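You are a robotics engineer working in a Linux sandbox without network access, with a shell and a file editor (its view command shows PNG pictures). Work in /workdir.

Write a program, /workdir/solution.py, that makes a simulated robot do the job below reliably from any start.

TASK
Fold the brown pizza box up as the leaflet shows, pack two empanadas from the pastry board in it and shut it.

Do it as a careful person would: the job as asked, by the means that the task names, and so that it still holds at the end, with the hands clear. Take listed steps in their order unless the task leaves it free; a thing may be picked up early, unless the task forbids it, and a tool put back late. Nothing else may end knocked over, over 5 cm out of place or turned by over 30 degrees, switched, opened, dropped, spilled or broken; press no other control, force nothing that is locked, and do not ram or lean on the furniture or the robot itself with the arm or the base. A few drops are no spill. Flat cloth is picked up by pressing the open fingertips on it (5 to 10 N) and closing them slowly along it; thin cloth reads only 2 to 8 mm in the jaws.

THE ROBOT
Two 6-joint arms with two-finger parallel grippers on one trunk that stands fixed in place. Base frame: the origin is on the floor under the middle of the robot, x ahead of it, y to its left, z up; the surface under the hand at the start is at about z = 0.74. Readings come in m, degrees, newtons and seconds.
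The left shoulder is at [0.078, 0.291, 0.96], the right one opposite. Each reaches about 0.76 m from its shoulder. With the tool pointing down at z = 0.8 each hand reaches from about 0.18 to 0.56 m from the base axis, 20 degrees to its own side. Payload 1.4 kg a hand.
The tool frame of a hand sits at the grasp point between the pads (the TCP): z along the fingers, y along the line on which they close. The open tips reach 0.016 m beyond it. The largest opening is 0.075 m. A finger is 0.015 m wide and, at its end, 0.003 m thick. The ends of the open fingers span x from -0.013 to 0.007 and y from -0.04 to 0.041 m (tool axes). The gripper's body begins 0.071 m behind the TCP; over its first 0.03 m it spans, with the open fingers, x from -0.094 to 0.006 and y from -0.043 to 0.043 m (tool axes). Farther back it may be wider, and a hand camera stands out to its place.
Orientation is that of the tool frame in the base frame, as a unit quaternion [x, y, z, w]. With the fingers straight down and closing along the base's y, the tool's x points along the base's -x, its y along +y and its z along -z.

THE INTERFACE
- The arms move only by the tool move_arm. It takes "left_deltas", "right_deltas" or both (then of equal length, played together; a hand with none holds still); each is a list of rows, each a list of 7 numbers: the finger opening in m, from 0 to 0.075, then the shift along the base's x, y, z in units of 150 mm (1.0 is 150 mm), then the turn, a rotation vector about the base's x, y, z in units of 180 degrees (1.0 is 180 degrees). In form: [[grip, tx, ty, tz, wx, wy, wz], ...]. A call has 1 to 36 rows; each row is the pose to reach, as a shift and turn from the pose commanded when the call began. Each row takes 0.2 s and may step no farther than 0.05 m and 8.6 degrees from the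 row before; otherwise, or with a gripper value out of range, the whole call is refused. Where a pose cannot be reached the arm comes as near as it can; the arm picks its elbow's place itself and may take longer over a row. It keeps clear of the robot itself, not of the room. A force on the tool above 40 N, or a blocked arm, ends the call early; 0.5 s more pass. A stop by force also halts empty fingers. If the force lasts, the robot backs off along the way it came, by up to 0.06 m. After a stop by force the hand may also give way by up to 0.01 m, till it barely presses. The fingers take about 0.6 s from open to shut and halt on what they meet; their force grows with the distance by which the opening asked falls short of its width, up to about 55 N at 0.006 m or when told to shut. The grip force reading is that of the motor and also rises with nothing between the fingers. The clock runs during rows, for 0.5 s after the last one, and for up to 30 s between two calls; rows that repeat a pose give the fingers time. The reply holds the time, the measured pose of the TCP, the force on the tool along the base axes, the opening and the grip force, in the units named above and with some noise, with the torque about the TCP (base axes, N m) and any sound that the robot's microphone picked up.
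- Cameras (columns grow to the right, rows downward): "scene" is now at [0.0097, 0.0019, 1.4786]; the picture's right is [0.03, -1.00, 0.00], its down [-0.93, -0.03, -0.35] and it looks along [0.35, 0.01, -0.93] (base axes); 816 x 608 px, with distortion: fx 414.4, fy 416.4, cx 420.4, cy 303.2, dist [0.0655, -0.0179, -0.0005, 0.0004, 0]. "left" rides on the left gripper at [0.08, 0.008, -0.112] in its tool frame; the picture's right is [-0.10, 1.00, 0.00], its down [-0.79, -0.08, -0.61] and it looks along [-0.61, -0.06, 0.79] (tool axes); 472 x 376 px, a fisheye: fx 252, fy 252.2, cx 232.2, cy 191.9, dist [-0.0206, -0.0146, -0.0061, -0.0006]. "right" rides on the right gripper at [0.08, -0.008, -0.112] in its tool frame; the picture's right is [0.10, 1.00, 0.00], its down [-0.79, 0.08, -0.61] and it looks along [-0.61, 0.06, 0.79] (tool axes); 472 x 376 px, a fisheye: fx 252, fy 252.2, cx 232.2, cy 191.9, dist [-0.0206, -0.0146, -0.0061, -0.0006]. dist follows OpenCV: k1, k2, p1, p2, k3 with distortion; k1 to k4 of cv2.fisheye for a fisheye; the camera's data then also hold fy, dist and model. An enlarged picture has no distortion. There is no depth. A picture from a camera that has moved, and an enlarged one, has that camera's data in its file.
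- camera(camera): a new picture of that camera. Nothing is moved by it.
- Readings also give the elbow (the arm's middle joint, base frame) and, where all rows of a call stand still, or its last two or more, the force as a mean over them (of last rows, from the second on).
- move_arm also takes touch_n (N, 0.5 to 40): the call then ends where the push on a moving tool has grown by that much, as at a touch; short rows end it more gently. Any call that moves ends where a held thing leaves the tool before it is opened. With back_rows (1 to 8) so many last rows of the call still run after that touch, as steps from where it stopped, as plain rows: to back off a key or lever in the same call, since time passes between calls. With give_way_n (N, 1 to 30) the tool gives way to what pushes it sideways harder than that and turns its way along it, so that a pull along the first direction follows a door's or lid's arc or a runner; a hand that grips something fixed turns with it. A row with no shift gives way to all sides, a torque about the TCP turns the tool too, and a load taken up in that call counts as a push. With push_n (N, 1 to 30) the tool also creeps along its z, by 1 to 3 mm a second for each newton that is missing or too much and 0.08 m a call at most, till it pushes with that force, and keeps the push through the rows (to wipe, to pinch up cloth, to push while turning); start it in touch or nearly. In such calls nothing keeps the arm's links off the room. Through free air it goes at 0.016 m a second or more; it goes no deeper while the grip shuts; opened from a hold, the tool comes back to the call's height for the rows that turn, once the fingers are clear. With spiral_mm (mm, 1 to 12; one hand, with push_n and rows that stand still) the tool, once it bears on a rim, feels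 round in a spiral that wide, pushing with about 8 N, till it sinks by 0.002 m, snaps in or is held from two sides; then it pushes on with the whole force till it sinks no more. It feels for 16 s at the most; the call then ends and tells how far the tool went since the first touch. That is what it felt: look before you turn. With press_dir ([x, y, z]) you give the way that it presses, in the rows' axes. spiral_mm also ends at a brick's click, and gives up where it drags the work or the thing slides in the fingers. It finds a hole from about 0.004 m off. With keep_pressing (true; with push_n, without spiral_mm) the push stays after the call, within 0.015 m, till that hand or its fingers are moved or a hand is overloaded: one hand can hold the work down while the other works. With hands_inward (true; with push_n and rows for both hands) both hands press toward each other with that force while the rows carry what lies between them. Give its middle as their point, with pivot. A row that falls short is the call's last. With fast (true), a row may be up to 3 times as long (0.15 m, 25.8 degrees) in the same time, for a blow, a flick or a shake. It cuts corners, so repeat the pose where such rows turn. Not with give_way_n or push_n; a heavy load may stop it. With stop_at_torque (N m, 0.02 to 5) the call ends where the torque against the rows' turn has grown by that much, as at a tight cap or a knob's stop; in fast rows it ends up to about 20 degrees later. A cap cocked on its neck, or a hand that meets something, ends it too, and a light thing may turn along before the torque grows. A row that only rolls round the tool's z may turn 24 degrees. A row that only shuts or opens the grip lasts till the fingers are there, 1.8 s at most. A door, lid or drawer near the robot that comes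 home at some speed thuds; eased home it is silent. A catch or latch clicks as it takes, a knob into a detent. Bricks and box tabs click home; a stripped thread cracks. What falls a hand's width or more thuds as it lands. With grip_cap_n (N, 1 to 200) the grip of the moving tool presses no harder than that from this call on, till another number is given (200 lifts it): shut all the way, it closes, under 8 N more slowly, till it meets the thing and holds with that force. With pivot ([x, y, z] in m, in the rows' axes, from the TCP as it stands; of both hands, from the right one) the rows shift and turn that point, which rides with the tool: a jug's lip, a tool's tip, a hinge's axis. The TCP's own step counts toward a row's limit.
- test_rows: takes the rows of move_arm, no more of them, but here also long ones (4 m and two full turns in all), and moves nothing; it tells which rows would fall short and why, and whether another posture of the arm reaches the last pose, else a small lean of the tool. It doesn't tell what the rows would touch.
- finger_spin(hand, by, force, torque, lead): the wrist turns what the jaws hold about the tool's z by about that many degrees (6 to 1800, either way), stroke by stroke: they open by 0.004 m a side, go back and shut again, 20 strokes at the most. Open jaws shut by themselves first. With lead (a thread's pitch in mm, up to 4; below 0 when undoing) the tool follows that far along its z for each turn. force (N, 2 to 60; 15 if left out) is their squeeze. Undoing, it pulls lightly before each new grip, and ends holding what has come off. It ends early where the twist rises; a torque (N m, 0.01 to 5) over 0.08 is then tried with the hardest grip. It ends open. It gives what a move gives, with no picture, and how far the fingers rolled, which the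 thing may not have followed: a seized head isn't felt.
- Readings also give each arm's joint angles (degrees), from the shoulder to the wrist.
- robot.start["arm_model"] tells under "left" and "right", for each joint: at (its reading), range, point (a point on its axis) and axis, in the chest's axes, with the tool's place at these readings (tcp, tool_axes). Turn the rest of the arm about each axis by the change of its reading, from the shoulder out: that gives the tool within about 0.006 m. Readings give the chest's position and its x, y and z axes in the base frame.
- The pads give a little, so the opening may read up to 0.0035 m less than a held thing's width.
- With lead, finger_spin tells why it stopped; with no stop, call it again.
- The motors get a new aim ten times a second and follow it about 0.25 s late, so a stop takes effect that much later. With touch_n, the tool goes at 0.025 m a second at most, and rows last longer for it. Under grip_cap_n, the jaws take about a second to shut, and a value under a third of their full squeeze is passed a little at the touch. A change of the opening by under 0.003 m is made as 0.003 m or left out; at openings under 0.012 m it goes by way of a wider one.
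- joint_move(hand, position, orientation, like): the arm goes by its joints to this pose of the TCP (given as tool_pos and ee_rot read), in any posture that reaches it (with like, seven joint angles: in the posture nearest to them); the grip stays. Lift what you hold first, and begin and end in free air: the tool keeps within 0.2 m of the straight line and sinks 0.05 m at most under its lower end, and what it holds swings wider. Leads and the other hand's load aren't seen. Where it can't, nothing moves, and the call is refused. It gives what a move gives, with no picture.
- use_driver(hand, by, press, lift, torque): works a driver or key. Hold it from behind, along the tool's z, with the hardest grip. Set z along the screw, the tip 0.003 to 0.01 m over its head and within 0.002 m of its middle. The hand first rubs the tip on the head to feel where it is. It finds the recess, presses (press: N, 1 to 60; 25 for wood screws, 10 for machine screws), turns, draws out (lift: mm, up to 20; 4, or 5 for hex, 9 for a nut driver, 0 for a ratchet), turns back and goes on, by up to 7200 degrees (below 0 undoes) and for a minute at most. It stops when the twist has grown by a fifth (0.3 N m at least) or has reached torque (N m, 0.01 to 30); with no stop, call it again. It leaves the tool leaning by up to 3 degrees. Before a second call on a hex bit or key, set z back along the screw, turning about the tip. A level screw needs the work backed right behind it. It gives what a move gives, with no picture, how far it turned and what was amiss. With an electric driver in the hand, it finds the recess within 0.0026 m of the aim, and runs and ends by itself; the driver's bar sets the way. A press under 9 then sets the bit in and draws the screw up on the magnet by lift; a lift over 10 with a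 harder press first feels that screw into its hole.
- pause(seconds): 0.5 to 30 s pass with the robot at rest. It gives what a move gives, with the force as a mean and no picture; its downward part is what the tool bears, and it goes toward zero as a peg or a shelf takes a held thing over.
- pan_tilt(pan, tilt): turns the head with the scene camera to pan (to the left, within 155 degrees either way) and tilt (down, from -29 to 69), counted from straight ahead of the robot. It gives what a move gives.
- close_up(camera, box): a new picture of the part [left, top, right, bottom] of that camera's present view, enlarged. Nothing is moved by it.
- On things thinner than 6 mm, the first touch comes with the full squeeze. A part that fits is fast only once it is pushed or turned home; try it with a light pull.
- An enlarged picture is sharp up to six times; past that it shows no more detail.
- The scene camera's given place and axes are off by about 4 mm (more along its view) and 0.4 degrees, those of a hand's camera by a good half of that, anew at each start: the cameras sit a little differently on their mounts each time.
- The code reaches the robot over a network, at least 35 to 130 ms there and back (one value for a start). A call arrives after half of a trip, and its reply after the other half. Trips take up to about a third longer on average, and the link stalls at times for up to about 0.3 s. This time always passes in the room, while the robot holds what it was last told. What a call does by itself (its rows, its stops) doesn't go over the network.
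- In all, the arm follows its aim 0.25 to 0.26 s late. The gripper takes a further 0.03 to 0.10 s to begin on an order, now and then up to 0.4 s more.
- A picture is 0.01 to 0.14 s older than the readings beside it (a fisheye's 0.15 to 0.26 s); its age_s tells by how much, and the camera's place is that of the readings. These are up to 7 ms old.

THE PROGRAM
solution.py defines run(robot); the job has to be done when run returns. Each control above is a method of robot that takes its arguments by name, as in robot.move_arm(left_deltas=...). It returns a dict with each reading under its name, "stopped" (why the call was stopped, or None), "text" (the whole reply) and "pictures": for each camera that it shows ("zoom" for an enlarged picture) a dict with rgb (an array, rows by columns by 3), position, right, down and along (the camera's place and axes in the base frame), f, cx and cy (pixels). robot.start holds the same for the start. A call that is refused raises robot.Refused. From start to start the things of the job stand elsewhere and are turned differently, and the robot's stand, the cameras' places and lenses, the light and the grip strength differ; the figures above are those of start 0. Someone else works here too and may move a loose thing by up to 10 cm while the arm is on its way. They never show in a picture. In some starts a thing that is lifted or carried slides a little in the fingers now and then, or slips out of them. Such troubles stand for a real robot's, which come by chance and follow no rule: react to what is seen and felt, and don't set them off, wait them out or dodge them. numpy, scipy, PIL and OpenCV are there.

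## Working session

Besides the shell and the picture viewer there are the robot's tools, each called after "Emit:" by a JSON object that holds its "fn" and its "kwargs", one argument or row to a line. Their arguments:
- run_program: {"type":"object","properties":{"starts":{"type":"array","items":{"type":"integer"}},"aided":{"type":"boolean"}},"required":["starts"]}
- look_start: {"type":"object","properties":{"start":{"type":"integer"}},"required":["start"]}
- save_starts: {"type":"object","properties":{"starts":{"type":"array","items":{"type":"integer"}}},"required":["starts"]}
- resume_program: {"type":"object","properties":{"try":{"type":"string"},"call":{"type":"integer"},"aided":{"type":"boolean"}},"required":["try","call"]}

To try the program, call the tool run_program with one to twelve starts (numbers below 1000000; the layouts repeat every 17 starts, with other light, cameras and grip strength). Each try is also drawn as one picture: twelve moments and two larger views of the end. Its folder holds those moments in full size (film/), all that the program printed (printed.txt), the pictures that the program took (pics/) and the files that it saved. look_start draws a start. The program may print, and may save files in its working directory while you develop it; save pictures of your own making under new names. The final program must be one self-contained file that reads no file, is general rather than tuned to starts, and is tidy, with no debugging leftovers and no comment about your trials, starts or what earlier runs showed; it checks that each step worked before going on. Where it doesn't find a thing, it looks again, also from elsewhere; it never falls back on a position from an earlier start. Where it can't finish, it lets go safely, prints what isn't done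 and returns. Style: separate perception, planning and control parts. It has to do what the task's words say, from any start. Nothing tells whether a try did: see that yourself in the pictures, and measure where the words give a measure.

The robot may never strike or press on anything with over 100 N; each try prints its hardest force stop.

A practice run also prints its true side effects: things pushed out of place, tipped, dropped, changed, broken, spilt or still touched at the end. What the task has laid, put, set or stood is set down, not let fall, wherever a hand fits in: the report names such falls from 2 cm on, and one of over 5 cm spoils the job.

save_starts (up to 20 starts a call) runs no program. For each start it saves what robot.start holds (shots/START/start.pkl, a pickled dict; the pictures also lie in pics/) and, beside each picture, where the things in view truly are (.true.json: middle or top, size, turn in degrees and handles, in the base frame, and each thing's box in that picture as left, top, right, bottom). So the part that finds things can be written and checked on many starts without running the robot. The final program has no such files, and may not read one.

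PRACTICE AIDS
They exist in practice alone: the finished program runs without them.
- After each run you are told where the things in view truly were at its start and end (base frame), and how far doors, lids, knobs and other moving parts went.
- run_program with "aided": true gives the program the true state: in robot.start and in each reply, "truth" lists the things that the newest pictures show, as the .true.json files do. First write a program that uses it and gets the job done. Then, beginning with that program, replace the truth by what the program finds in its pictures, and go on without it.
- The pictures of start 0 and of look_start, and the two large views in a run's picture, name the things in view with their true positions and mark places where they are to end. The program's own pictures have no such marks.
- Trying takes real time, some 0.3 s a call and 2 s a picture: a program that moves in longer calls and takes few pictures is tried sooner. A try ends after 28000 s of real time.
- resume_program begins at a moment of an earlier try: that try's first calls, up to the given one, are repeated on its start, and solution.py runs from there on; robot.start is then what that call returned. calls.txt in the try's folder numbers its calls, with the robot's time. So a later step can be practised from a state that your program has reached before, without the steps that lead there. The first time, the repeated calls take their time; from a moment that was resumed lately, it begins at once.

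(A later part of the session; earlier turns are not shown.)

```bash
cd /workdir && sed -n 520,746p src/e_strokes.py && cat dev/sub.py && cat dev/hooks.py
```

```text
        self.go(bot, self.pinching(14, 4, 8, 5), self.pinching(14, 4))
        self.go(bot, self.astride(14, 16, 5), self.astride(14, 34, 4))

    def drag_down(self, bot, clicks):
        """Lets the pinching fingers slide down the doubled wall."""
        self.go(bot, self.astride(27, 24), speed=40)
        self.go(bot, self.pinching(27, 8), cap=12)
        for force in (10, 17, 23):
            self.go(bot, self.pinching(18, 4, force))
            if bot.clicks >= clicks:
                break
        z = self.where(bot)[2]
        self.go(bot, self.pinching(z, 3), self.astride(z, 30, 4), cap=12)

    def level_top(self, bot):
        self.go(bot, self.astride(62, 30, 5), self.on(-72, 60, rows=5), cap=NO_CAP)
        bot.settle(self.hand, 2)
        self.go(bot, *(self.on(-72, 47, 0, (0, -force), 4) for force in (4, 10, 15)))
        self.go(bot, self.on(-72, 48, rows=3), self.on(-72, 85))


class RaiseLid(Stroke):
    """Takes the lid by a wing and swings it up and back again, which creases the back wall."""

    def __init__(self, *stance, side):
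        super().__init__(*stance)
        self.sign, self.touches = SIDES[side], (side + " wing",)

    def on_wing(self, angle, opening, rows=0, pull=0, up=22):
        c, s = cos_sin(angle)
        force = np.array([0, pull * c - 0.7 * s, pull * s + 0.7 * c]) * (pull > 0)
        return self.at((self.sign * LID_U, HALF_V + 146 * c - up * s, 146 * s + up * c - 6.5), opening,
                       force=force, rows=rows, folds={"back wall": min(angle, 90)} if angle else None)

    def keys(self):
        return [self.on_wing(0, 36, up=88), self.on_wing(0, 36, up=20),
                *(self.on_wing(angle, 10) for angle in (30, 54, 75, 96)), self.on_wing(54, 36, up=70)]

    def run(self, bot):
        self.go(bot, self.on_wing(0, 36, up=20))
        held = self.go(bot, self.on_wing(0, SHUT, 8), cap=7)
        for angles in ((6, 14, 24, 34), (46, 58, 70), (80, 90, 96)):
            held = held and self.go(bot, *(self.on_wing(angle, SHUT, 2, 1) for angle in angles))
        if held:
            self.go(bot, *(self.on_wing(angle, SHUT, 2, pull) for angle, pull in ((88, 1), (76, 0.5), (64, 0), (54, 0))))
        aim = bot.arms[self.hand].aim
        self.go(bot, Aim(aim.tcp, aim.axes, 36, rows=6), cap=NO_CAP)
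        self.rise(bot, 80)


class Carrying(Stroke):
    """Holds an empanada by its long sides. The lean is toward the camera's side, and to the left of that."""

    CARRY = 80

    def __init__(self, hand, box, camera, lean, cost, **details):
        super().__init__(hand, box, camera, turn(Z, camera)[:2, :2] @ lean, cost, **details)
        self.grasp = lean
        self.tips_up = 4.5 + 25 * abs(cos_sin(lean[1])[1])


class Place(Carrying):
    """Sets the empanada down along the box, at `spot`."""

    def over(self, up, opening, rows=0):
        return self.at((*self.spot, CARD + self.tips_up + up), opening, rows=rows)

    def hover(self):
        return self.over(self.CARRY - 7, SHUT)

    def keys(self):
        return [self.over(self.CARRY - 7, 56), self.over(0, 56)]

    def run(self, bot):
        if not self.go(bot, self.over(4, SHUT), speed=80):
            raise Setback("the empanada slipped")
        bot.settle(self.hand)
        opening = bot.arms[self.hand].opening + 9
        self.go(bot, self.over(-1, SHUT, 2), self.over(-1, opening, 4))
        self.go(bot, self.over(68, opening), speed=80, cap=NO_CAP)


class Fetch(Carrying):
    """Takes an empanada gently and carries it to where `place` begins; its bearing counts in the room."""

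    at_food = True

    def around(self, up, opening, rows=0):
        axes = leaning(self.lean) @ turn(Z, self.camera - 180) @ DOWN
        return Aim(np.r_[self.empanada.middle, self.empanada.foot + self.tips_up + up] - axes @ TIP, axes, opening,
                   rows=rows)

    def lifted(self):
        return self.around(self.box.origin[2] + self.CARRY - 4 - self.empanada.foot, SHUT)

    def keys(self):
        start, end = self.lifted(), self.place.hover()
        rotation = to_rotvec(end.axes @ start.axes.T)
        return [self.around(65, WIDEST), self.around(0, WIDEST),
                *(Aim(start.tcp + t * (end.tcp - start.tcp), from_rotvec(t * rotation) @ start.axes, 44)
                  for t in (0, 0.2, 0.4, 0.6, 0.8)), *self.place.keys()]

    def aim_at(self, empanada):
        self.empanada, self.camera = empanada, self.camera + wrap(2 * (empanada.yaw - self.camera)) / 2
        self.lean = turn(Z, self.camera)[:2, :2] @ self.grasp

    def holds(self, bot):
        arm = bot.arms[self.hand]
        return arm.aim.opening == SHUT and 28 < arm.opening < 62

    def run(self, bot):
        self.go(bot, self.around(36, WIDEST))
        bot.settle(self.hand)
        self.go(bot, self.around(0, WIDEST), speed=80)
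        bot.settle(self.hand, 2)
        self.go(bot, self.around(0, SHUT, 12), cap=3)
        if not self.holds(bot):
            self.let_go(bot)
            raise Setback("the empanada is not in the fingers")
        for aim, speed in ((self.lifted(), 80), (self.place.hover(), 120)):
            if not (self.go(bot, aim, speed=speed, cap=4) and self.holds(bot)):
                raise Setback("the empanada slipped")

    def put_back(self, bot):
        if self.go(bot, self.lifted(), self.around(1, SHUT), speed=100):
            self.let_go(bot)

    def let_go(self, bot):
        self.go(bot, self.around(0, WIDEST, 4), self.around(65, WIDEST))


class LidPush(Stroke):
    """The shut fingers lead the lid over by its edge, hold it ajar close to its crease, and press it home.

    Its `swing` is the lid's angle to the table: 0 flat open, 180 shut.
    """

    touches = ("lid", "flap")
    AJAR, NEAR, OVERLAP = 156, 55, 26

    def on(self, swing, along=None, force=(0, 0), rows=0, off=0, up=0):
        first = self.box.swing
        wall = np.interp(swing, (first, max(first + 20, 90)), (self.box.angles["back wall"], 90))
        lid, finger = np.array([cos_sin(swing), cos_sin(max(swing, 90 - self.lean[1]))])
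        v, z = ((HALF_V, CARD / 2 + up) + WALL * np.array(cos_sin(wall)) + 3 * np.array(cos_sin(swing - 90))
                + (along * lid if along else LID_LENGTH * lid - self.OVERLAP * finger)
                + off * np.array(cos_sin(max(swing - 90, 0))))
        return self.at((0, v, z), force=(0, *force), rows=rows, folds={"back wall": wall, "lid": swing - wall})

    def holding(self, swing, press, against=0, rows=3):
        return self.on(swing, self.NEAR, (-0.5 - against, -press), rows)

    def keys(self):
        first = self.box.swing
        return [self.on(first, off=30, up=45), self.on(first, off=22), self.on(max(first, 90), force=(-1, 0)),
                self.on(152, force=(-1, -2)), self.holding(self.AJAR, 3, 2), self.holding(180, 16, 2)]

    def run(self, bot, tuck):
        if self.box.swing < 168:
            self.lead_over(bot)
            tuck.push_in(bot, self, self.hold_ajar(bot))
        else:
            self.go(bot, self.holding(self.AJAR, 0, rows=0))
        self.go(bot, self.holding(178, 10, 1, 4), self.holding(180, 16, 2, 4), self.holding(180, 16, 2))
        self.go(bot, self.holding(180, 0, rows=4), self.holding(170, 0), self.on(170, self.NEAR, up=50))

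    def lead_over(self, bot):
        first = self.box.swing
        self.go(bot, self.on(first, off=22))
        self.go(bot, *(self.on(swing, force=(-0.9, -np.interp(swing, (90, 125), (0, 1.3))), rows=2 + (swing > 90))
                       for swing in np.arange(first, 130, 12)), self.on(max(first, 130), force=(-0.9, -1.3), rows=2))
        for press in (1.3, 3, 5):
            self.go(bot, self.on(150, force=(-0.9, -press), rows=7))
            if self.where(bot)[2] < 118:
                return
        raise Setback("a wing is caught on a side")

    def hold_ajar(self, bot):
        """Returns the press that holds the lid there."""
        press, height = 1.5, WALL + 1.5 * CARD + self.NEAR * cos_sin(self.AJAR)[1]
        self.go(bot, self.holding(self.AJAR, press, -1, 10))
        for _ in range(2):
            press = np.clip(press + 0.4 * (self.where(bot)[2] - height), -2, 5)
            self.go(bot, self.holding(self.AJAR, press))
        return press


class Tuck(Stroke):
    """The shut fingers stand before the box, so that it cannot slide; then they guide the lid's flap in."""

    touches = (*FrontWall.touches, "flap")

    def on(self, v, z, force=0, rows=0, back=0):
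        return self.at((0, v, z), force=(0, force, 0), rows=rows, tilt=(0, -back))

    def hover(self):
        return self.on(-110, 85, back=15)

    def keys(self):
        return [*[self.on(-82, 32, back=15)] * 4, self.on(-58, 54, 4), self.on(-66, 50, 3)]

    def run(self, bot):
        self.go(bot, self.on(-98, 34, back=15), self.on(-82, 32, back=15))

    def push_in(self, bot, lid, press):
        def both(v, z, force, swing, press):
            bot.move({self.hand: [self.on(v + slid(), z, force, 4)], lid.hand: [lid.holding(swing, press, 0.55 * force, 4)]})
            note_move(bot, self)
            note_move(bot, lid)

        def slid():
            return max(0, lid.where(bot)[1] - anchor)

        anchor = lid.where(bot)[1]
        edge = self.box.folded({"back wall": 90, "lid": lid.AJAR - 90}).corners()["flap"][2]
        top = max(self.box.local(edge)[2] - 20, 54)
        self.go(bot, self.on(-94, 40, back=15), self.on(-97, top))
        bot.settle(self.hand, 1)
        note_tuck(self)
        for v, share, force in ((-80, 0.1, 0.8), (-68, 0.6, 2), (-58, 1, 3)):
            both(v, top + share * (54 - top), force, lid.AJAR, press + share)
        while self.where(bot)[1] - slid() < -62 and force < 7:
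            force += 1
            both(-58, 54, force, lid.AJAR, press + 1)
        for v, swing, press in ((-60, 165, 5), (-63, 172, 9), (-65, 175, 13)):
            both(v, 50, force, swing, press)
        self.go(bot, self.on(-76, 52, rows=4), self.on(-110, 70))
def sub(p,a,b,n=1):
    p={'A':'a_base','B':'b_perception','K':'c_kinematics','C':'d_control','Y':'d_eyes','S':'e_strokes','P':'f_planning','G':'g_job'}.get(p,p)
    p=p if '/' in p else f'/workdir/src/{p}.py'
    s=open(p).read(); assert s.count(a)>=1,(p,a); assert n!=1 or s.count(a)==1,(p,a,s.count(a)); open(p,'w').write(s.replace(a,b))
def between(p,a,b,new):
    p={'A':'a_base','B':'b_perception','K':'c_kinematics','C':'d_control','Y':'d_eyes','S':'e_strokes','P':'f_planning','G':'g_job'}.get(p,p)
    p=p if '/' in p else f'/workdir/src/{p}.py'
    s=open(p).read(); assert s.count(a)==1,(a,s.count(a)); i=s.index(a); j=s.index(b,i+1) if b else len(s); open(p,'w').write(s[:i]+new+s[j:])


# ================================ DEV HOOKS ================================
import pickle as _pickle, time as _time, os as _os, traceback as _tb
np.set_printoptions(precision=1, suppress=True, linewidth=200)
DEV = dict(truth=False, stop=None, resume=None, views=True)
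DEV.update(DEV_OPTIONS)
_S = dict(n=0, clock=0.0, truth={}, tbox=None, cpu=_time.process_time(), things=[], offset=None)
_NAMES = {"left side": "near side", "right side": "far side", "left front ear": "near front ear", "right front ear": "far front ear",
          "left back ear": "near back ear", "right back ear": "far back ear", "left lid wing": "near wing", "right lid wing": "far wing",
          "lid flap": "flap"}
_SHORT = {"near side": "NS", "far side": "FS", "near front ear": "NFE", "far front ear": "FFE", "near back ear": "NBE", "far back ear": "FBE",
          "near wing": "NW", "far wing": "FW", "flap": "FL", "front wall": "W", "wall top": "WT", "inner wall": "IW", "back wall": "BW", "lid": "L"}


def note(*a):
    with open("log.txt", "a") as f:
        print(_S["n"], f"{_S['clock']:.0f}s", " ".join(map(str, a)).replace("array", "").replace("np.float64", ""), file=f)


def _take_truth(reply):
    _S["clock"] = reply.get("clock", _S["clock"])
    fresh = {}
    for t in reply.get("truth", []) or []:
        name = t["name"].replace("brown pizza box", "").strip()
        if t["name"] == "brown pizza box":
            _S["tbox"] = np.array([1000 * t["centre"][0], 1000 * t["centre"][1], t["yaw"], t.get("tilt", 0)])
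        elif "now" in t and t["name"].startswith("brown pizza box"):
            fresh[_NAMES.get(name, name)] = t["now"]
    if reply.get("truth"):
        _S["truth"].update(fresh)
        _S["fresh"] = fresh
        _S["things"] = [t for t in reply["truth"] if not t["name"].startswith("brown pizza box")]


_call = Bot.call


def _dev_call(self, name, **arguments):
    cpu = _time.process_time() - _S["cpu"]
    if cpu > 4:
        note(f"cpu {cpu:.1f}")
    reply = _call(self, name, **arguments)
    _S["n"] += 1
    _take_truth(reply)
    for line in reply["text"].splitlines():
        if line.startswith("heard") or "short" in line:
            note("TEXT", line[:200])
    _S["cpu"] = _time.process_time()
    return reply


Bot.call = _dev_call


def _angles(angles):
    return " ".join(f"{_SHORT[k]}={v:.0f}" for k, v in sorted(angles.items()) if k in _SHORT and abs(v) > 0.45)


def _place():
    return "" if _S["tbox"] is None else f"|{_S['tbox'][0]:.0f},{_S['tbox'][1]:.0f},{_S['tbox'][2]:.0f}" + (f" tilt{_S['tbox'][3]}" if _S["tbox"][3] else "")


def note_move(bot, stroke):
    arm = bot.arms[stroke.hand]
    aim, pose = arm.aim, arm.pose
    note("  ", type(stroke).__name__, stroke.hand[0], "tip", stroke.box.local(pose.tcp + pose.axes @ TIP), "goal",
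         np.round(stroke.box.local(aim.tcp + aim.axes @ TIP)).astype(int), "F", np.round(aim.wrench[:3] @ stroke.box.axes).astype(int),
         f"R{arm.force:.0f} o{arm.opening:.0f}", _angles({k: v for k, v in _S.get("fresh", {}).items() if abs(v - _S.get("shown", {}).get(k, 0)) > 0.6}), _place())
    _S["shown"] = {**_S.get("shown", {}), **{k: v for k, v in _S.get("fresh", {}).items() if abs(v - _S.get("shown", {}).get(k, 0)) > 0.6}}


class _Pickler(_pickle.Pickler):
    def persistent_id(self, obj):
        if isinstance(obj, type) and globals().get(obj.__name__) is obj:
            return obj.__name__
        if obj is not None and obj is _S.get("robot"):
            return "ROBOT"


class _Unpickler(_pickle.Unpickler):
    def persistent_load(self, name):
        return _S.get("robot") if name == "ROBOT" else globals()[name]


def _dump(obj, path):
    with open(path, "wb") as f:
        _Pickler(f, 4).dump(obj)


def _load(path):
    with open(path, "rb") as f:
        return _Unpickler(f).load()


class _Stop(BaseException):
    pass


def note_step(job, step):
    _S["job"] = job
    note("STEP", step.what, "box", job.box.place, _angles(job.box.angles), "TRUE", _angles(_S["truth"]), _place())
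    if DEV["views"]:
        _dump((job, {k: v for k, v in _S.items() if k not in ("robot", "job")}), f"ck_{_S['n']}.pkl")
    if DEV["stop"] and DEV["stop"] in step.what:
        raise _Stop()


def note_look(job, tag, box, watch):
    fresh = _S.get("fresh", {})
    errors = " ".join(f"{_SHORT[k]}:{box.angles[k]:.0f}/{fresh[k]:.0f}" + "!" * int(abs(box.angles[k] - fresh[k]) > 5) if k in fresh else f"{_SHORT[k]}:{box.angles[k]:.0f}/?"
                      for k in (watch or {}))
    note(tag.upper(), box.place, errors, "" if _S["tbox"] is None else f"err{box.place - _S['tbox'][:3]}")
    if DEV["truth"] and (tag == "look" or watch):
        box.angles.update({k: v for k, v in _S["truth"].items() if k in (watch or {})})
        box._frames = None


def note_view(eyes, tag, view, box, watch=None, guess=None):
    if DEV["views"]:
        v = copy.copy(view)
        v.rgb, v.hidden = cv2.imencode('.png', view.rgb, [cv2.IMWRITE_PNG_COMPRESSION, 1])[1], (np.packbits(view.hidden), view.hidden.shape)
        _os.makedirs("views", exist_ok=True)
        _dump(dict(tag=tag, view=v, box=box, watch=watch, guess=guess, truth=dict(_S["truth"]), fresh=dict(_S.get("fresh", {})), tbox=_S["tbox"],
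                   things=_S["things"], n=_S["n"]), f"views/{_S['n']:03d}.pkl")


def note_tuck(stroke):
    job = _S.get("job")
    if job and DEV["views"]:
        note_view(job.eyes, "tuck", job.eyes.hand("right"), stroke.box.folded({"back wall": 90, "lid": 66}), {}, {})


def note_food(found):
    true = [(np.round(1000 * np.array(t["centre"])), round(t["yaw"] % 180)) for t in _S["things"] if t["name"] == "empanada"]
    note("empanadas", [(e.middle, e.foot, round(e.yaw)) for e in found], "TRUE", true)


Stroke.__repr__ = lambda self: f"{type(self).__name__}({self.hand}, {self.camera:.0f}, {self.lean})"
_relocate = Job.relocate


def _dev_relocate(self):
    if DEV["stop"] == "relocate":
        _dump((self, {k: v for k, v in _S.items() if k not in ("robot", "job")}), f"ck_{_S['n']}.pkl")
        raise _Stop()
    return _relocate(self)


Job.relocate = _dev_relocate
_run = run


def run(robot):
    _S["robot"] = robot
    _take_truth(robot.start)
    try:
        if DEV["resume"]:
            job, state = _load(DEV["resume"])
            _S.update(state)
            fresh = Job.__new__(Job)
            if DEV.get("steps", True):
                names = [s.what for s in job.steps]
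                job.steps = [s for s in make_steps() if s.what in names]
            for arm in job.bot.arms.values():
                arm.read(robot.start)
            exec(DEV.get("do", ""), globals(), dict(job=job))
            try:
                job.work()
            except GiveUp as reason:
                note("GAVE UP", reason)
                print("gave up", reason)
        else:
            _run(robot)
        note("END", "TRUE", _angles(_S["truth"]), _place())
    except _Stop:
        note("STOPPED")
    except Exception:
        note("CRASH", _tb.format_exc())
        print("CRASH", _tb.format_exc()[-400:])
```

```bash
cd /workdir && cat src/d_control.py && cat src/f_planning.py
```

```text
# ---------------------------------------------------------------------------------------
# Control: soft arms that follow aims
# ---------------------------------------------------------------------------------------

SHUT = -1.0         # as an opening: squeeze
NO_WRENCH = np.zeros(6)
NO_CAP = 200
LASTING_FORCE = 30      # if it reads more for a while, the robot may ease off by itself


@dataclass
class Aim:
    """A pose for a hand, the force and torque it is to exert there, and the rows it may take."""

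    tcp: np.ndarray
    axes: np.ndarray
    opening: float = 0.0
    wrench: np.ndarray = field(default_factory=NO_WRENCH.copy)
    rows: int = 0           # 0: as many as the distance needs
    box: Box = None         # the box's state at that moment, where it differs from the stroke's start


def easing(rows):
    """Shares of a way, one for each row, that end gently."""
    return np.r_[np.arange(1, rows), rows - np.array([0.45, 0.12, 0])] / rows


class Arm:
    """Knows where a hand really is, and commands beyond an aim by what the joints will lag.

    `goal` is the wanted (joint angles, opening, wrench); `sense` is the way each joint last turned.
    """

    STIFFNESS = 1000.0 * np.array([80, 80, 80, 10, 10, 10])     # N mm for each radian
    FRICTION = np.radians([0.42, 0, 0, 0.6, 0.9, 0.95])
    FRICTION_BY_LOAD = np.radians([0, 0.17, 0.19, 0.5, 0.5, 0])
    SAG = np.radians([0, 0.1, 0.15, 0.1, 0, 0])
    FLEX = np.radians([0.055, 0.055, 0.055, 0.13, 0.13, 0.13])  # for each N m
    PLAY = np.radians([0.2, 0.22, 0.17, 0.2, 0.2, 0.5])
    PLAY_TORQUE = np.array([0.5, 0.7, 0.7, 0.2, 0.2, 0.1])

    def __init__(self, hand, start):
        self.hand = hand
        self.motor_chain = Chain(start, hand)       # as the robot reads itself
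        self.chain = copy.copy(self.motor_chain)    # as calibrated
        self.offsets, self.mount = np.zeros(6), np.zeros(6)
        self.sense, self.learned_friction = np.zeros(6), np.zeros((2, 6))
        self.read(start)
        self.accept_pose(min(self.opening, WIDEST))

    def read(self, reply):
        self.read_tcp = 1000 * np.array(reply[self.hand + "_tool_pos"])
        self.read_axes = Rotation.from_quat(reply[self.hand + "_ee_rot"]).as_matrix()
        self.read_joints = self.motor_chain.joints(self.read_tcp, self.read_axes)
        self.opening = 1000 * reply[self.hand + "_opening"]
        self.force = norm(reply[self.hand + "_contact_force"])

    def accept_pose(self, opening):
        """After a stop the robot counts its commands from the pose that it reads."""
        self.commanded = (self.read_tcp, self.read_axes, opening)
        q = self.read_joints + self.offsets
        self.goal = (q + self.give(q, NO_WRENCH), opening, NO_WRENCH)

    def give(self, q, wrench):
        """How far flex and the gears' play take the joints beyond what their motors read."""
        linkage = self.chain.linkage(q)
        torques = 1.05 * linkage.loads() - linkage.torques(wrench) / 1000
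        return self.FLEX * torques + self.PLAY * np.tanh(torques / self.PLAY_TORQUE - 1.5 * self.sense)

    @property
    def joints(self):
        q = self.read_joints + self.offsets
        return q + self.give(q, self.goal[2])

    @property
    def pose(self):
        return self.chain.linkage(self.joints)

    @property
    def aim(self):
        linkage = self.chain.linkage(self.goal[0])
        return Aim(linkage.tcp, linkage.axes, *self.goal[1:])

    @property
    def shape(self):
        return Shape(self.pose, self.opening)

    def slack(self, q):
        """How many degrees the joints are from their limits; the nearly straight elbow counts for less."""
        room = (self.chain.limits + self.offsets[:, None] - q[:, None]) * (-1, 1)
        room[2, 0] /= 3.5
        return np.degrees(room.min())

    def allows(self, q, margin):
        return self.slack(q) > margin

    def headroom(self, wanted):
        """How much of that height the hand can rise straight up from its aim."""
        aim = self.aim
        while wanted > 0 and not self.allows(self.chain.joints(aim.tcp + wanted * Z, aim.axes), 2):
            wanted -= 5
        return max(wanted, 0)

    def pushing(self, q, wrench):
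        """The joint angles to command so that the hand, held back at q, exerts the wrench."""
        return q + self.chain.linkage(q).torques(wrench) / self.STIFFNESS if wrench.any() else q

    def shapes(self, q, opening, wrench=NO_WRENCH):
        """The arm as it really is, and as the robot takes it to be when it checks a command against itself."""
        return (Shape(self.chain.linkage(q), opening),
                Shape(self.motor_chain.linkage(self.pushing(q, wrench) - self.offsets), opening))

    def camera_motion(self):
        """The rigid motion from where the robot reads the hand's camera to where it really is."""
        pose = self.pose
        rotation = pose.axes @ from_rotvec(self.mount[3:]) @ self.read_axes.T
        return rotation, pose.tcp + pose.axes @ self.mount[:3] - rotation @ self.read_tcp

    def calibrate(self, sightings, touches):
        """Fits the joints' offsets, the arm's foot and the camera's mount; False if the data disagree.

        A sighting is (joint angles, TCP, axes) as the camera tells them; a touch is (joint angles, height).
        """
        spread = np.r_[[0.04] * 6, [2.5] * 3, [0.004] * 3, [3] * 3]

        def misfits(x):
            found = []
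            for q, tcp, axes in sightings:
                pose = self.motor_chain.linkage(q + x[:6])
                found += [tcp - pose.tcp - pose.axes @ x[6:9] - x[12:],
                          170 * to_rotvec(axes @ (pose.axes @ from_rotvec(x[9:12])).T)]
            for q, height in touches:
                pose = self.motor_chain.linkage(q + x[:6])
                found.append([2 * (height - (pose.tcp + pose.axes @ TIP)[2] - x[14])])
            return np.concatenate(found)

        x = least_squares(lambda x: np.r_[misfits(x), 0.7 * x / spread], np.zeros(15), x_scale=spread,
                          loss="soft_l1", f_scale=2).x
        errors = np.linalg.norm(misfits(x)[:6 * len(sightings)].reshape(-1, 6), axis=1)
        note(self.hand, "offsets", np.degrees(x[:6]), "mount", x[6:9], "foot", x[12:], "misfits", errors, misfits(x)[6 * len(sightings):] / 2)
        if errors.max() > 9:
            del sightings[errors.argmax()]
            return len(sightings) >= 4 and self.calibrate(sightings, touches)
        self.goal = (self.goal[0] + x[:6] - self.offsets, *self.goal[1:])
        self.offsets, self.mount, self.chain.base = x[:6], x[6:12], self.motor_chain.base + x[12:]
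        return True

    def path(self, aims, speed, spin):
        """Goals for each row along straight lines through the aims."""
        goals, a, margin = [], self.aim, min(1.5, self.slack(self.goal[0]) - 0.3)
        for b in aims:
            rotation = to_rotvec(b.axes @ a.axes.T)
            length, angle = norm(b.tcp - a.tcp), np.degrees(norm(rotation))
            rows = b.rows or max(1, int(np.ceil(5 * max(length / speed, angle / spin) - 1e-6)))
            gentle = b is aims[-1] and not b.rows and max(length / 8, angle / 1.7) > rows
            for t in easing(rows) if gentle else np.arange(1, rows + 1) / rows:
                q = self.chain.joints(a.tcp + t * (b.tcp - a.tcp), from_rotvec(t * rotation) @ a.axes)
                if not self.allows(q, margin):
                    raise NoWay(f"the {self.hand} hand cannot reach")
                opening = b.opening if SHUT in (a.opening, b.opening) else a.opening + t * (b.opening - a.opening)
                goals.append((q, opening, a.wrench + t * (b.wrench - a.wrench)))
            a = b
        return goals

    def command(self, goal):
        """Makes this the goal; returns the (TCP, axes, opening) to ask of the robot for it."""
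        q, opening, wrench = goal
        self.sense = np.clip(self.sense + (q - self.goal[0]) / np.radians(0.05), -1, 1)
        self.goal = goal
        friction = (self.FRICTION + self.FRICTION_BY_LOAD * np.abs(self.chain.linkage(q).loads())
                    + np.where(self.sense > 0, *self.learned_friction))
        asked = self.motor_chain.linkage(self.pushing(q, wrench) - self.offsets - self.give(q, wrench) - self.SAG
                                         + friction * self.sense)
        return asked.tcp, asked.axes, float(np.clip(opening, 0, WIDEST))

    def learn(self):
        """Corrects the friction terms by what the free hand falls short; False if it is on its aim."""
        pose, aim = self.pose, self.aim
        if norm(pose.tcp - aim.tcp) < 1.2 and norm(to_rotvec(pose.axes @ aim.axes.T)) < 0.012:
            return False
        for j, error in enumerate(self.goal[0] - self.joints):
            least = np.radians((0.08, 0.08, 0.1, 0.15, 0.15, 0.3)[j])
            if abs(error) > least:
                if abs(self.sense[j]) == 1:
                    terms = self.learned_friction[int(self.sense[j] < 0)]
                    terms[j] = np.clip(terms[j] + 0.8 * error * self.sense[j], -0.012, 0.02)
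                if error * self.sense[j] > 0 or abs(error) > 2 * least:
                    self.sense[j] = np.sign(error)
        return True


class Bot:
    """Both arms, and the line to the robot."""

    def __init__(self, robot):
        self.robot = robot
        self.arms = {hand: Arm(hand, robot.start) for hand in HANDS}
        self.clicks = 0
        self.astray = set()     # the hands whose command is only roughly known

    def call(self, name, **arguments):
        try:
            reply = getattr(self.robot, name)(**arguments)
        except self.robot.Refused as refusal:
            raise NoWay(f"{name} was refused: {refusal}") from refusal
        if "left_tool_pos" in reply:
            for arm in self.arms.values():
                arm.read(reply)
        self.clicks += sum(line.count("click") for line in reply["text"].splitlines() if line.startswith("heard"))
        return reply

    def move(self, aims, speed=150, spin=25, cap=None):
        """Takes each hand through its aims. False if something slipped from the fingers on the way."""
        return self.play({hand: self.arms[hand].path(aims[hand], speed, spin) for hand in aims}, cap)

    def play(self, paths, cap=None):
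        before = {hand: (arm.goal, arm.sense) for hand, arm in self.arms.items()}
        commands = self._commands(paths)
        for first in range(0, len(next(iter(commands.values()))), 36):
            batch = {hand: poses[first:first + 36] for hand, poses in commands.items()}
            arguments = {f"{hand}_deltas": self._rows(hand, poses) for hand, poses in batch.items()}
            try:
                verdict = self.call("test_rows", **arguments)["text"]
                if "short" in verdict:
                    raise NoWay(verdict)
                reply = self.call("move_arm", **arguments, **({"grip_cap_n": cap} if cap else {}))
            except NoWay:
                for hand in paths:
                    arm = self.arms[hand]
                    arm.goal, arm.sense = before[hand] if first == 0 else ((arm.joints, *arm.goal[1:]), arm.sense)
                raise
            if reply["stopped"] or "short" in reply["text"]:
                return self._stopped(reply["stopped"], paths)
            for hand, poses in batch.items():
                self.arms[hand].commanded = poses[-1]
        self._check_presses(paths)
        return True

    def settle(self, hand, rounds=3):
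        arm = self.arms[hand]
        for _ in range(rounds):
            if arm.learn():
                self.play({hand: [arm.goal] * 2})

    def pin_down(self, hand):
        """Gives a hand in free air its command outright, if that is in doubt."""
        arm = self.arms[hand]
        tcp, axes, _ = arm.commanded
        if hand in self.astray or norm(arm.pose.tcp - arm.aim.tcp) > 18:
            note("PIN", hand, arm.pose.tcp - arm.aim.tcp)
            with suppress(NoWay):
                self.call("joint_move", hand=hand, position=(tcp / 1000).tolist(),
                          orientation=Rotation.from_matrix(axes).as_quat().tolist())
                self.astray.discard(hand)

    def _commands(self, paths):
        """The poses to ask for, as many for each hand, in steps that the robot accepts."""
        commands = {hand: [self.arms[hand].commanded] for hand in paths}
        for row in range(max(map(len, paths.values()))):
            steps = {hand: (commands[hand][-1], self.arms[hand].command(path[min(row, len(path) - 1)]))
                     for hand, path in paths.items()}
            turns = {hand: to_rotvec(b[1] @ a[1].T) for hand, (a, b) in steps.items()}
            parts = 1 + int(max(max(norm(b[0] - a[0]) / 48, np.degrees(norm(turns[hand])) / 8.3)
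                                for hand, (a, b) in steps.items()))
            for hand, (a, b) in steps.items():
                commands[hand] += [(a[0] + t * (b[0] - a[0]), from_rotvec(t * turns[hand]) @ a[1], b[2])
                                   for t in np.arange(1, parts + 1) / parts]
        return {hand: poses[1:] for hand, poses in commands.items()}

    def _rows(self, hand, poses):
        tcp, axes, _ = self.arms[hand].commanded
        return [[opening / 1000, *((p - tcp) / 150).tolist(), *(to_rotvec(r @ axes.T) / np.pi).tolist()]
                for p, r, opening in poses]

    def _check_presses(self, hands):
        hard = [hand for hand in hands if self.arms[hand].force > LASTING_FORCE + 1]
        if hard:
            note("hard", [self.arms[hand].force for hand in hard])
            self.call("pause", seconds=0.5)
            eased = [hand for hand in hard if self.arms[hand].force < LASTING_FORCE / 2]
            if eased:
                self._stopped(None, eased)

    def _stopped(self, reason, paths):
        """A stop makes both hands' commands their measured poses; a row that falls short, only its own."""
        note("STOP", reason)
        pressing = {hand: [arm.goal] * 3 for hand, arm in self.arms.items()
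                    if hand not in paths and arm.goal[2].any()}
        for hand in HANDS if reason else paths:
            self.arms[hand].accept_pose(np.clip(self.arms[hand].opening, 0, WIDEST))
            self.astray.add(hand)
        if "held thing" not in (reason or ""):
            raise Setback(reason or "an arm did not follow")
        if pressing:
            self.play(pressing)
        return False


# ---------------------------------------------------------------------------------------
# Planning: how to hold the hands, how to get them there, and where the box has to lie
# ---------------------------------------------------------------------------------------

def stances(cameras, leans_u, leans_v):
    """All (camera, lean, cost); the first value of each list is the best one."""
    return [(camera, (u, v), abs(camera - cameras[0]) / 60 + np.hypot(u - leans_u[0], v - leans_v[0]) / 20)
            for camera in cameras for u in leans_u for v in leans_v if np.hypot(u, v) <= 46]


def level_stances(cameras, leans):
    """Stances that keep both fingertips at one height: they lean toward the camera's side, or away."""
    return [(camera, lean * np.array(cos_sin(camera)), 0.3 * i + abs(lean - leans[0]) / 15)
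            for i, camera in enumerate(cameras) for lean in leans]


def holders(hand, box, spots, force):
    sign = 1 if hand == "left" else -1
    cameras = (135, 90, 180, 240) if hand == "left" else (230, 120, 180, 270, 320)
    return [Hold(hand, box, camera, lean, cost + 0.3 * i, spot=spot, force=force) for i, spot in enumerate(spots)
            for camera, lean, cost in stances(cameras, (0, -20, 15), (10 * sign, 25 * sign))]


class Planner:
    """`spare` is 1 when planning ahead, for a box that may yet end up a little off, and else 0."""

    IDEAL = np.array([385, 90, 8])
    PLACES = np.array(list(itertools.product(range(250, 500, 15), range(-30, 241, 30), range(-25, 56, 10))))
    PARK = {"left": (260, 450, 980), "right": (260, -450, 980)}

    def __init__(self, arms):
        self.arms, self.surroundings = arms, None

    def shapes(self, stroke, spare):
        """The arm at each of the stroke's keys, as it will be and as it is commanded; None if one won't do."""
        arm, keys = self.arms[stroke.hand], stroke.keys()
        aims, postures = [stroke.hover(), *keys] if type(stroke).hover is not Stroke.hover else keys, []
        for aim in aims:
            q = arm.chain.joints(aim.tcp, aim.axes)
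            postures.append(q)
            if not (arm.allows(q, 4 + 2 * spare) and arm.allows(arm.pushing(q, aim.wrench), 2 + 2 * spare)):
                return None
        shapes = []
        for aim, q in zip(aims, postures):
            shape, asked = both = arm.shapes(q, aim.opening, aim.wrench)
            if (min(shape.shelf_gap + 8, asked.shelf_gap) < 8 * spare
                    or not self.surroundings.clear_of(shape.hand, 8 + 6 * spare, stroke.at_food)
                    or not self.surroundings.on_table(shape.hand, 5 * spare)
                    or (aim.box or stroke.box).distance(shape.above_tips, stroke.touches) < 0.8):
                return None
            shapes.append(both)
        return shapes[-len(keys):]

    def choose(self, teams, spare=0):
        """The cheapest strokes, one for each role of a team, that reach and keep clear of everything."""
        shapes = lru_cache(None)(lambda stroke: self.shapes(stroke, spare))
        teams = [team for team in teams if all(any(map(shapes, role)) for role in team)]
        choices = sorted((strokes for team in teams for strokes in itertools.product(*team)),
                         key=lambda strokes: sum(stroke.cost for stroke in strokes))
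        best, widest = None, 10 + 4 * spare
        for strokes in itertools.islice((strokes for strokes in choices if all(map(shapes, strokes))), 400):
            if len(strokes) == 1:
                return strokes
            first, second = map(shapes, strokes)
            gap = np.inf
            for a, b in reversed(list(itertools.zip_longest(first, second, fillvalue=second[-1]))):
                gap = min(gap, *(p.gap(q) for p, q in zip(a, b)))
                if gap < widest:
                    break
            if gap >= 18:
                return strokes
            if gap > widest:
                best, widest = strokes, gap
        return best

    def route(self, hand, aim, box):
        """Goals that take a hand, which is already clear of the box, to an aim."""
        arm, still = self.arms[hand], self.arms[other(hand)]
        still = still.shapes(*still.goal)
        start, end = arm.goal[0], arm.chain.joints(aim.tcp, aim.axes)
        if not arm.allows(end, 1.5):
            raise NoWay(f"the {hand} hand cannot reach")

        def moved(q, up=0, swing=0):
            linkage = arm.chain.linkage(q + swing * np.radians(25 if hand == "left" else -25) * np.eye(6)[0])
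            return np.clip(arm.chain.joints(linkage.tcp + up * Z, linkage.axes), *(arm.chain.limits + [0.1, -0.1]).T
                           + arm.offsets)

        def room(q):
            shape, asked = arm.shapes(q, max(aim.opening, arm.opening))
            return np.array([min(shape.gap(still[0]), asked.gap(still[1])) - 20, box.distance(shape.hand) - 15,
                             min(shape.shelf_gap + 8, asked.shelf_gap),
                             shape.hand[:, 2].min() - box.origin[2] - 55,
                             0 if self.surroundings is None or self.surroundings.clear_of(shape.hand, 8) else -20])

        middle, needed, best = (start + end) / 2, np.minimum(np.minimum(room(start), room(end)), 0), (-np.inf, None)
        for vias in ([], [moved(middle, 70)], [moved(end, 60)], [moved(start, 80), moved(end, 80)], [moved(end, 0, 1)],
                     [moved(start, 0, 1), moved(end, 0, 1)], [moved(start, 80, 1), moved(end, 80, 1)],
                     [moved(start, 150), moved(end, 150)], [moved(start, 150, 1), moved(end, 150)]):
            path = []
            for a, b in zip([start, *vias], [*vias, end]):
                length = norm(arm.chain.linkage(b).tcp - arm.chain.linkage(a).tcp)
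                rows = 1 + int(max(length / 36, np.abs(b - a).max() / 0.11))
                path += [a + t * (b - a) for t in (easing(rows) if b is end else np.arange(1, rows + 1) / rows)]
            best = max(best, (min((room(q) - needed).min() for q in path), path), key=lambda pair: pair[0])
            if best[0] > -3:
                break
        note("route", hand, round(best[0]), len(best[1])) if best[0] <= -3 else None
        if best[0] < -10:
            raise NoWay(f"no free way for the {hand} hand")
        return [(q, aim.opening, NO_WRENCH) for q in best[1]]

    def lies_free(self, box, margin, overhang=0):
        """Whether the box's floor is on the known table, and all of the box clear of other things."""
        corners = box.corners()
        rim = np.vstack([np.linspace(c, np.roll(c, 1, 0), 8).reshape(-1, 3) for c in corners.values()])
        return (self.surroundings.on_table(corners["floor"], margin - overhang)
                and self.surroundings.clear_of(rim, margin))

    def way(self, box, goal):
        """The strokes that move the box to the goal."""
        (x, y, yaw), (goal_x, goal_y, goal_yaw) = box.place, goal.place
        for via in ([], [box.placed(goal_x, goal_y, yaw)], [box.placed(x, y, goal_yaw)], [box.placed(x, goal_y, yaw)]):
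            way = [box, *via, goal]
            if all(self.lies_free(box.placed(*a.place + t * (b.place - a.place)), 0, overhang=25)
                   for a, b in zip(way, way[1:]) for t in (0.25, 0.5, 0.75, 1)):
                strokes = self.choose(self.movers(box, way[1:]))
                if strokes:
                    return strokes
        return None

    def movers(self, box, way):
        """A wall that stands is a handle; else two hands press on panels that lie flat."""
        tows = []
        if box.angles["inner wall"] > 80:
            tows += [Tow("right", box, *stance, way=way, spot=(0, FrontWall.MIDDLE), touches=FrontWall.touches)
                     for stance in level_stances((180,), (10, 0, 22, 32))]
        for side, sign in SIDES.items():
            sag = 90 - box.angles[side + " side"]
            if sag < 22:
                tows += [Tow(hand, box, camera, lean + (sign * sag, 0), cost + 1, way=way,
                             spot=(sign * (HALF_U + 0.4 * sag), 0), touches=(side + " side",))
                         for hand, cameras in zip(HANDS, ((90, 270), (270, 90)))
                         for camera, lean, cost in level_stances(cameras, (0, 12, 25, -10))]
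        teams = [(tows,)]
        for i, spots in enumerate([(98, -98), (160, -30), (35, -98), (200, 20)]):
            if (spots[0] < HALF_V or box.angles["back wall"] < 6) and (spots[1] > -HALF_V or box.angles["front wall"] < 6):
                teams.append([[Drag(hand, box, camera, lean, cost + 3 + i / 3, way=way, spot=(0, v), partner=(0, partner),
                                    shoulder=self.arms[hand].chain.base)
                               for camera, lean, cost in stances(180 - sign * np.array([90, 45, 0]), (0, 15),
                                                                 sign * np.array([15, 30]))]
                              for hand, sign, v, partner in zip(HANDS, (1, -1), spots, spots[::-1])])
        return teams

    def relocation(self, box, needs):
        """The strokes that bring the box to where the longest run of the coming needs can be met.

        A need is a function that gives the teams for a box, and the creases' angles at that time.
        """
        weights = np.array([1, 0.7, 2.5])
        costs = (np.linalg.norm((self.PLACES - self.IDEAL) * weights, axis=1)
                 + 0.4 * np.linalg.norm((self.PLACES - box.place) * weights, axis=1))
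        for spare in (1, 0):
            best, most, patience = None, 0, 120
            for place in self.PLACES[np.argsort(costs)]:
                goal = box.placed(*place)

                def met(index):
                    teams, angles = needs[index]
                    state = goal.folded(angles)
                    return self.lies_free(state, 8 + 6 * spare) and self.choose(teams(state), spare)

                if not self.lies_free(goal, 8):
                    continue
                strokes = all(map(met, range(most, -1, -1))) and self.way(box, goal)
                if strokes:
                    best, most = strokes, next((i for i in range(most + 1, len(needs)) if not met(i)), len(needs))
                patience -= bool(best)
                if most == len(needs) or not patience:
                    break
            if best:
                note("relocation", best, best[0].way[-1].place, "spare", spare, "serves", most, "of", len(needs))
                return best
        return None
```

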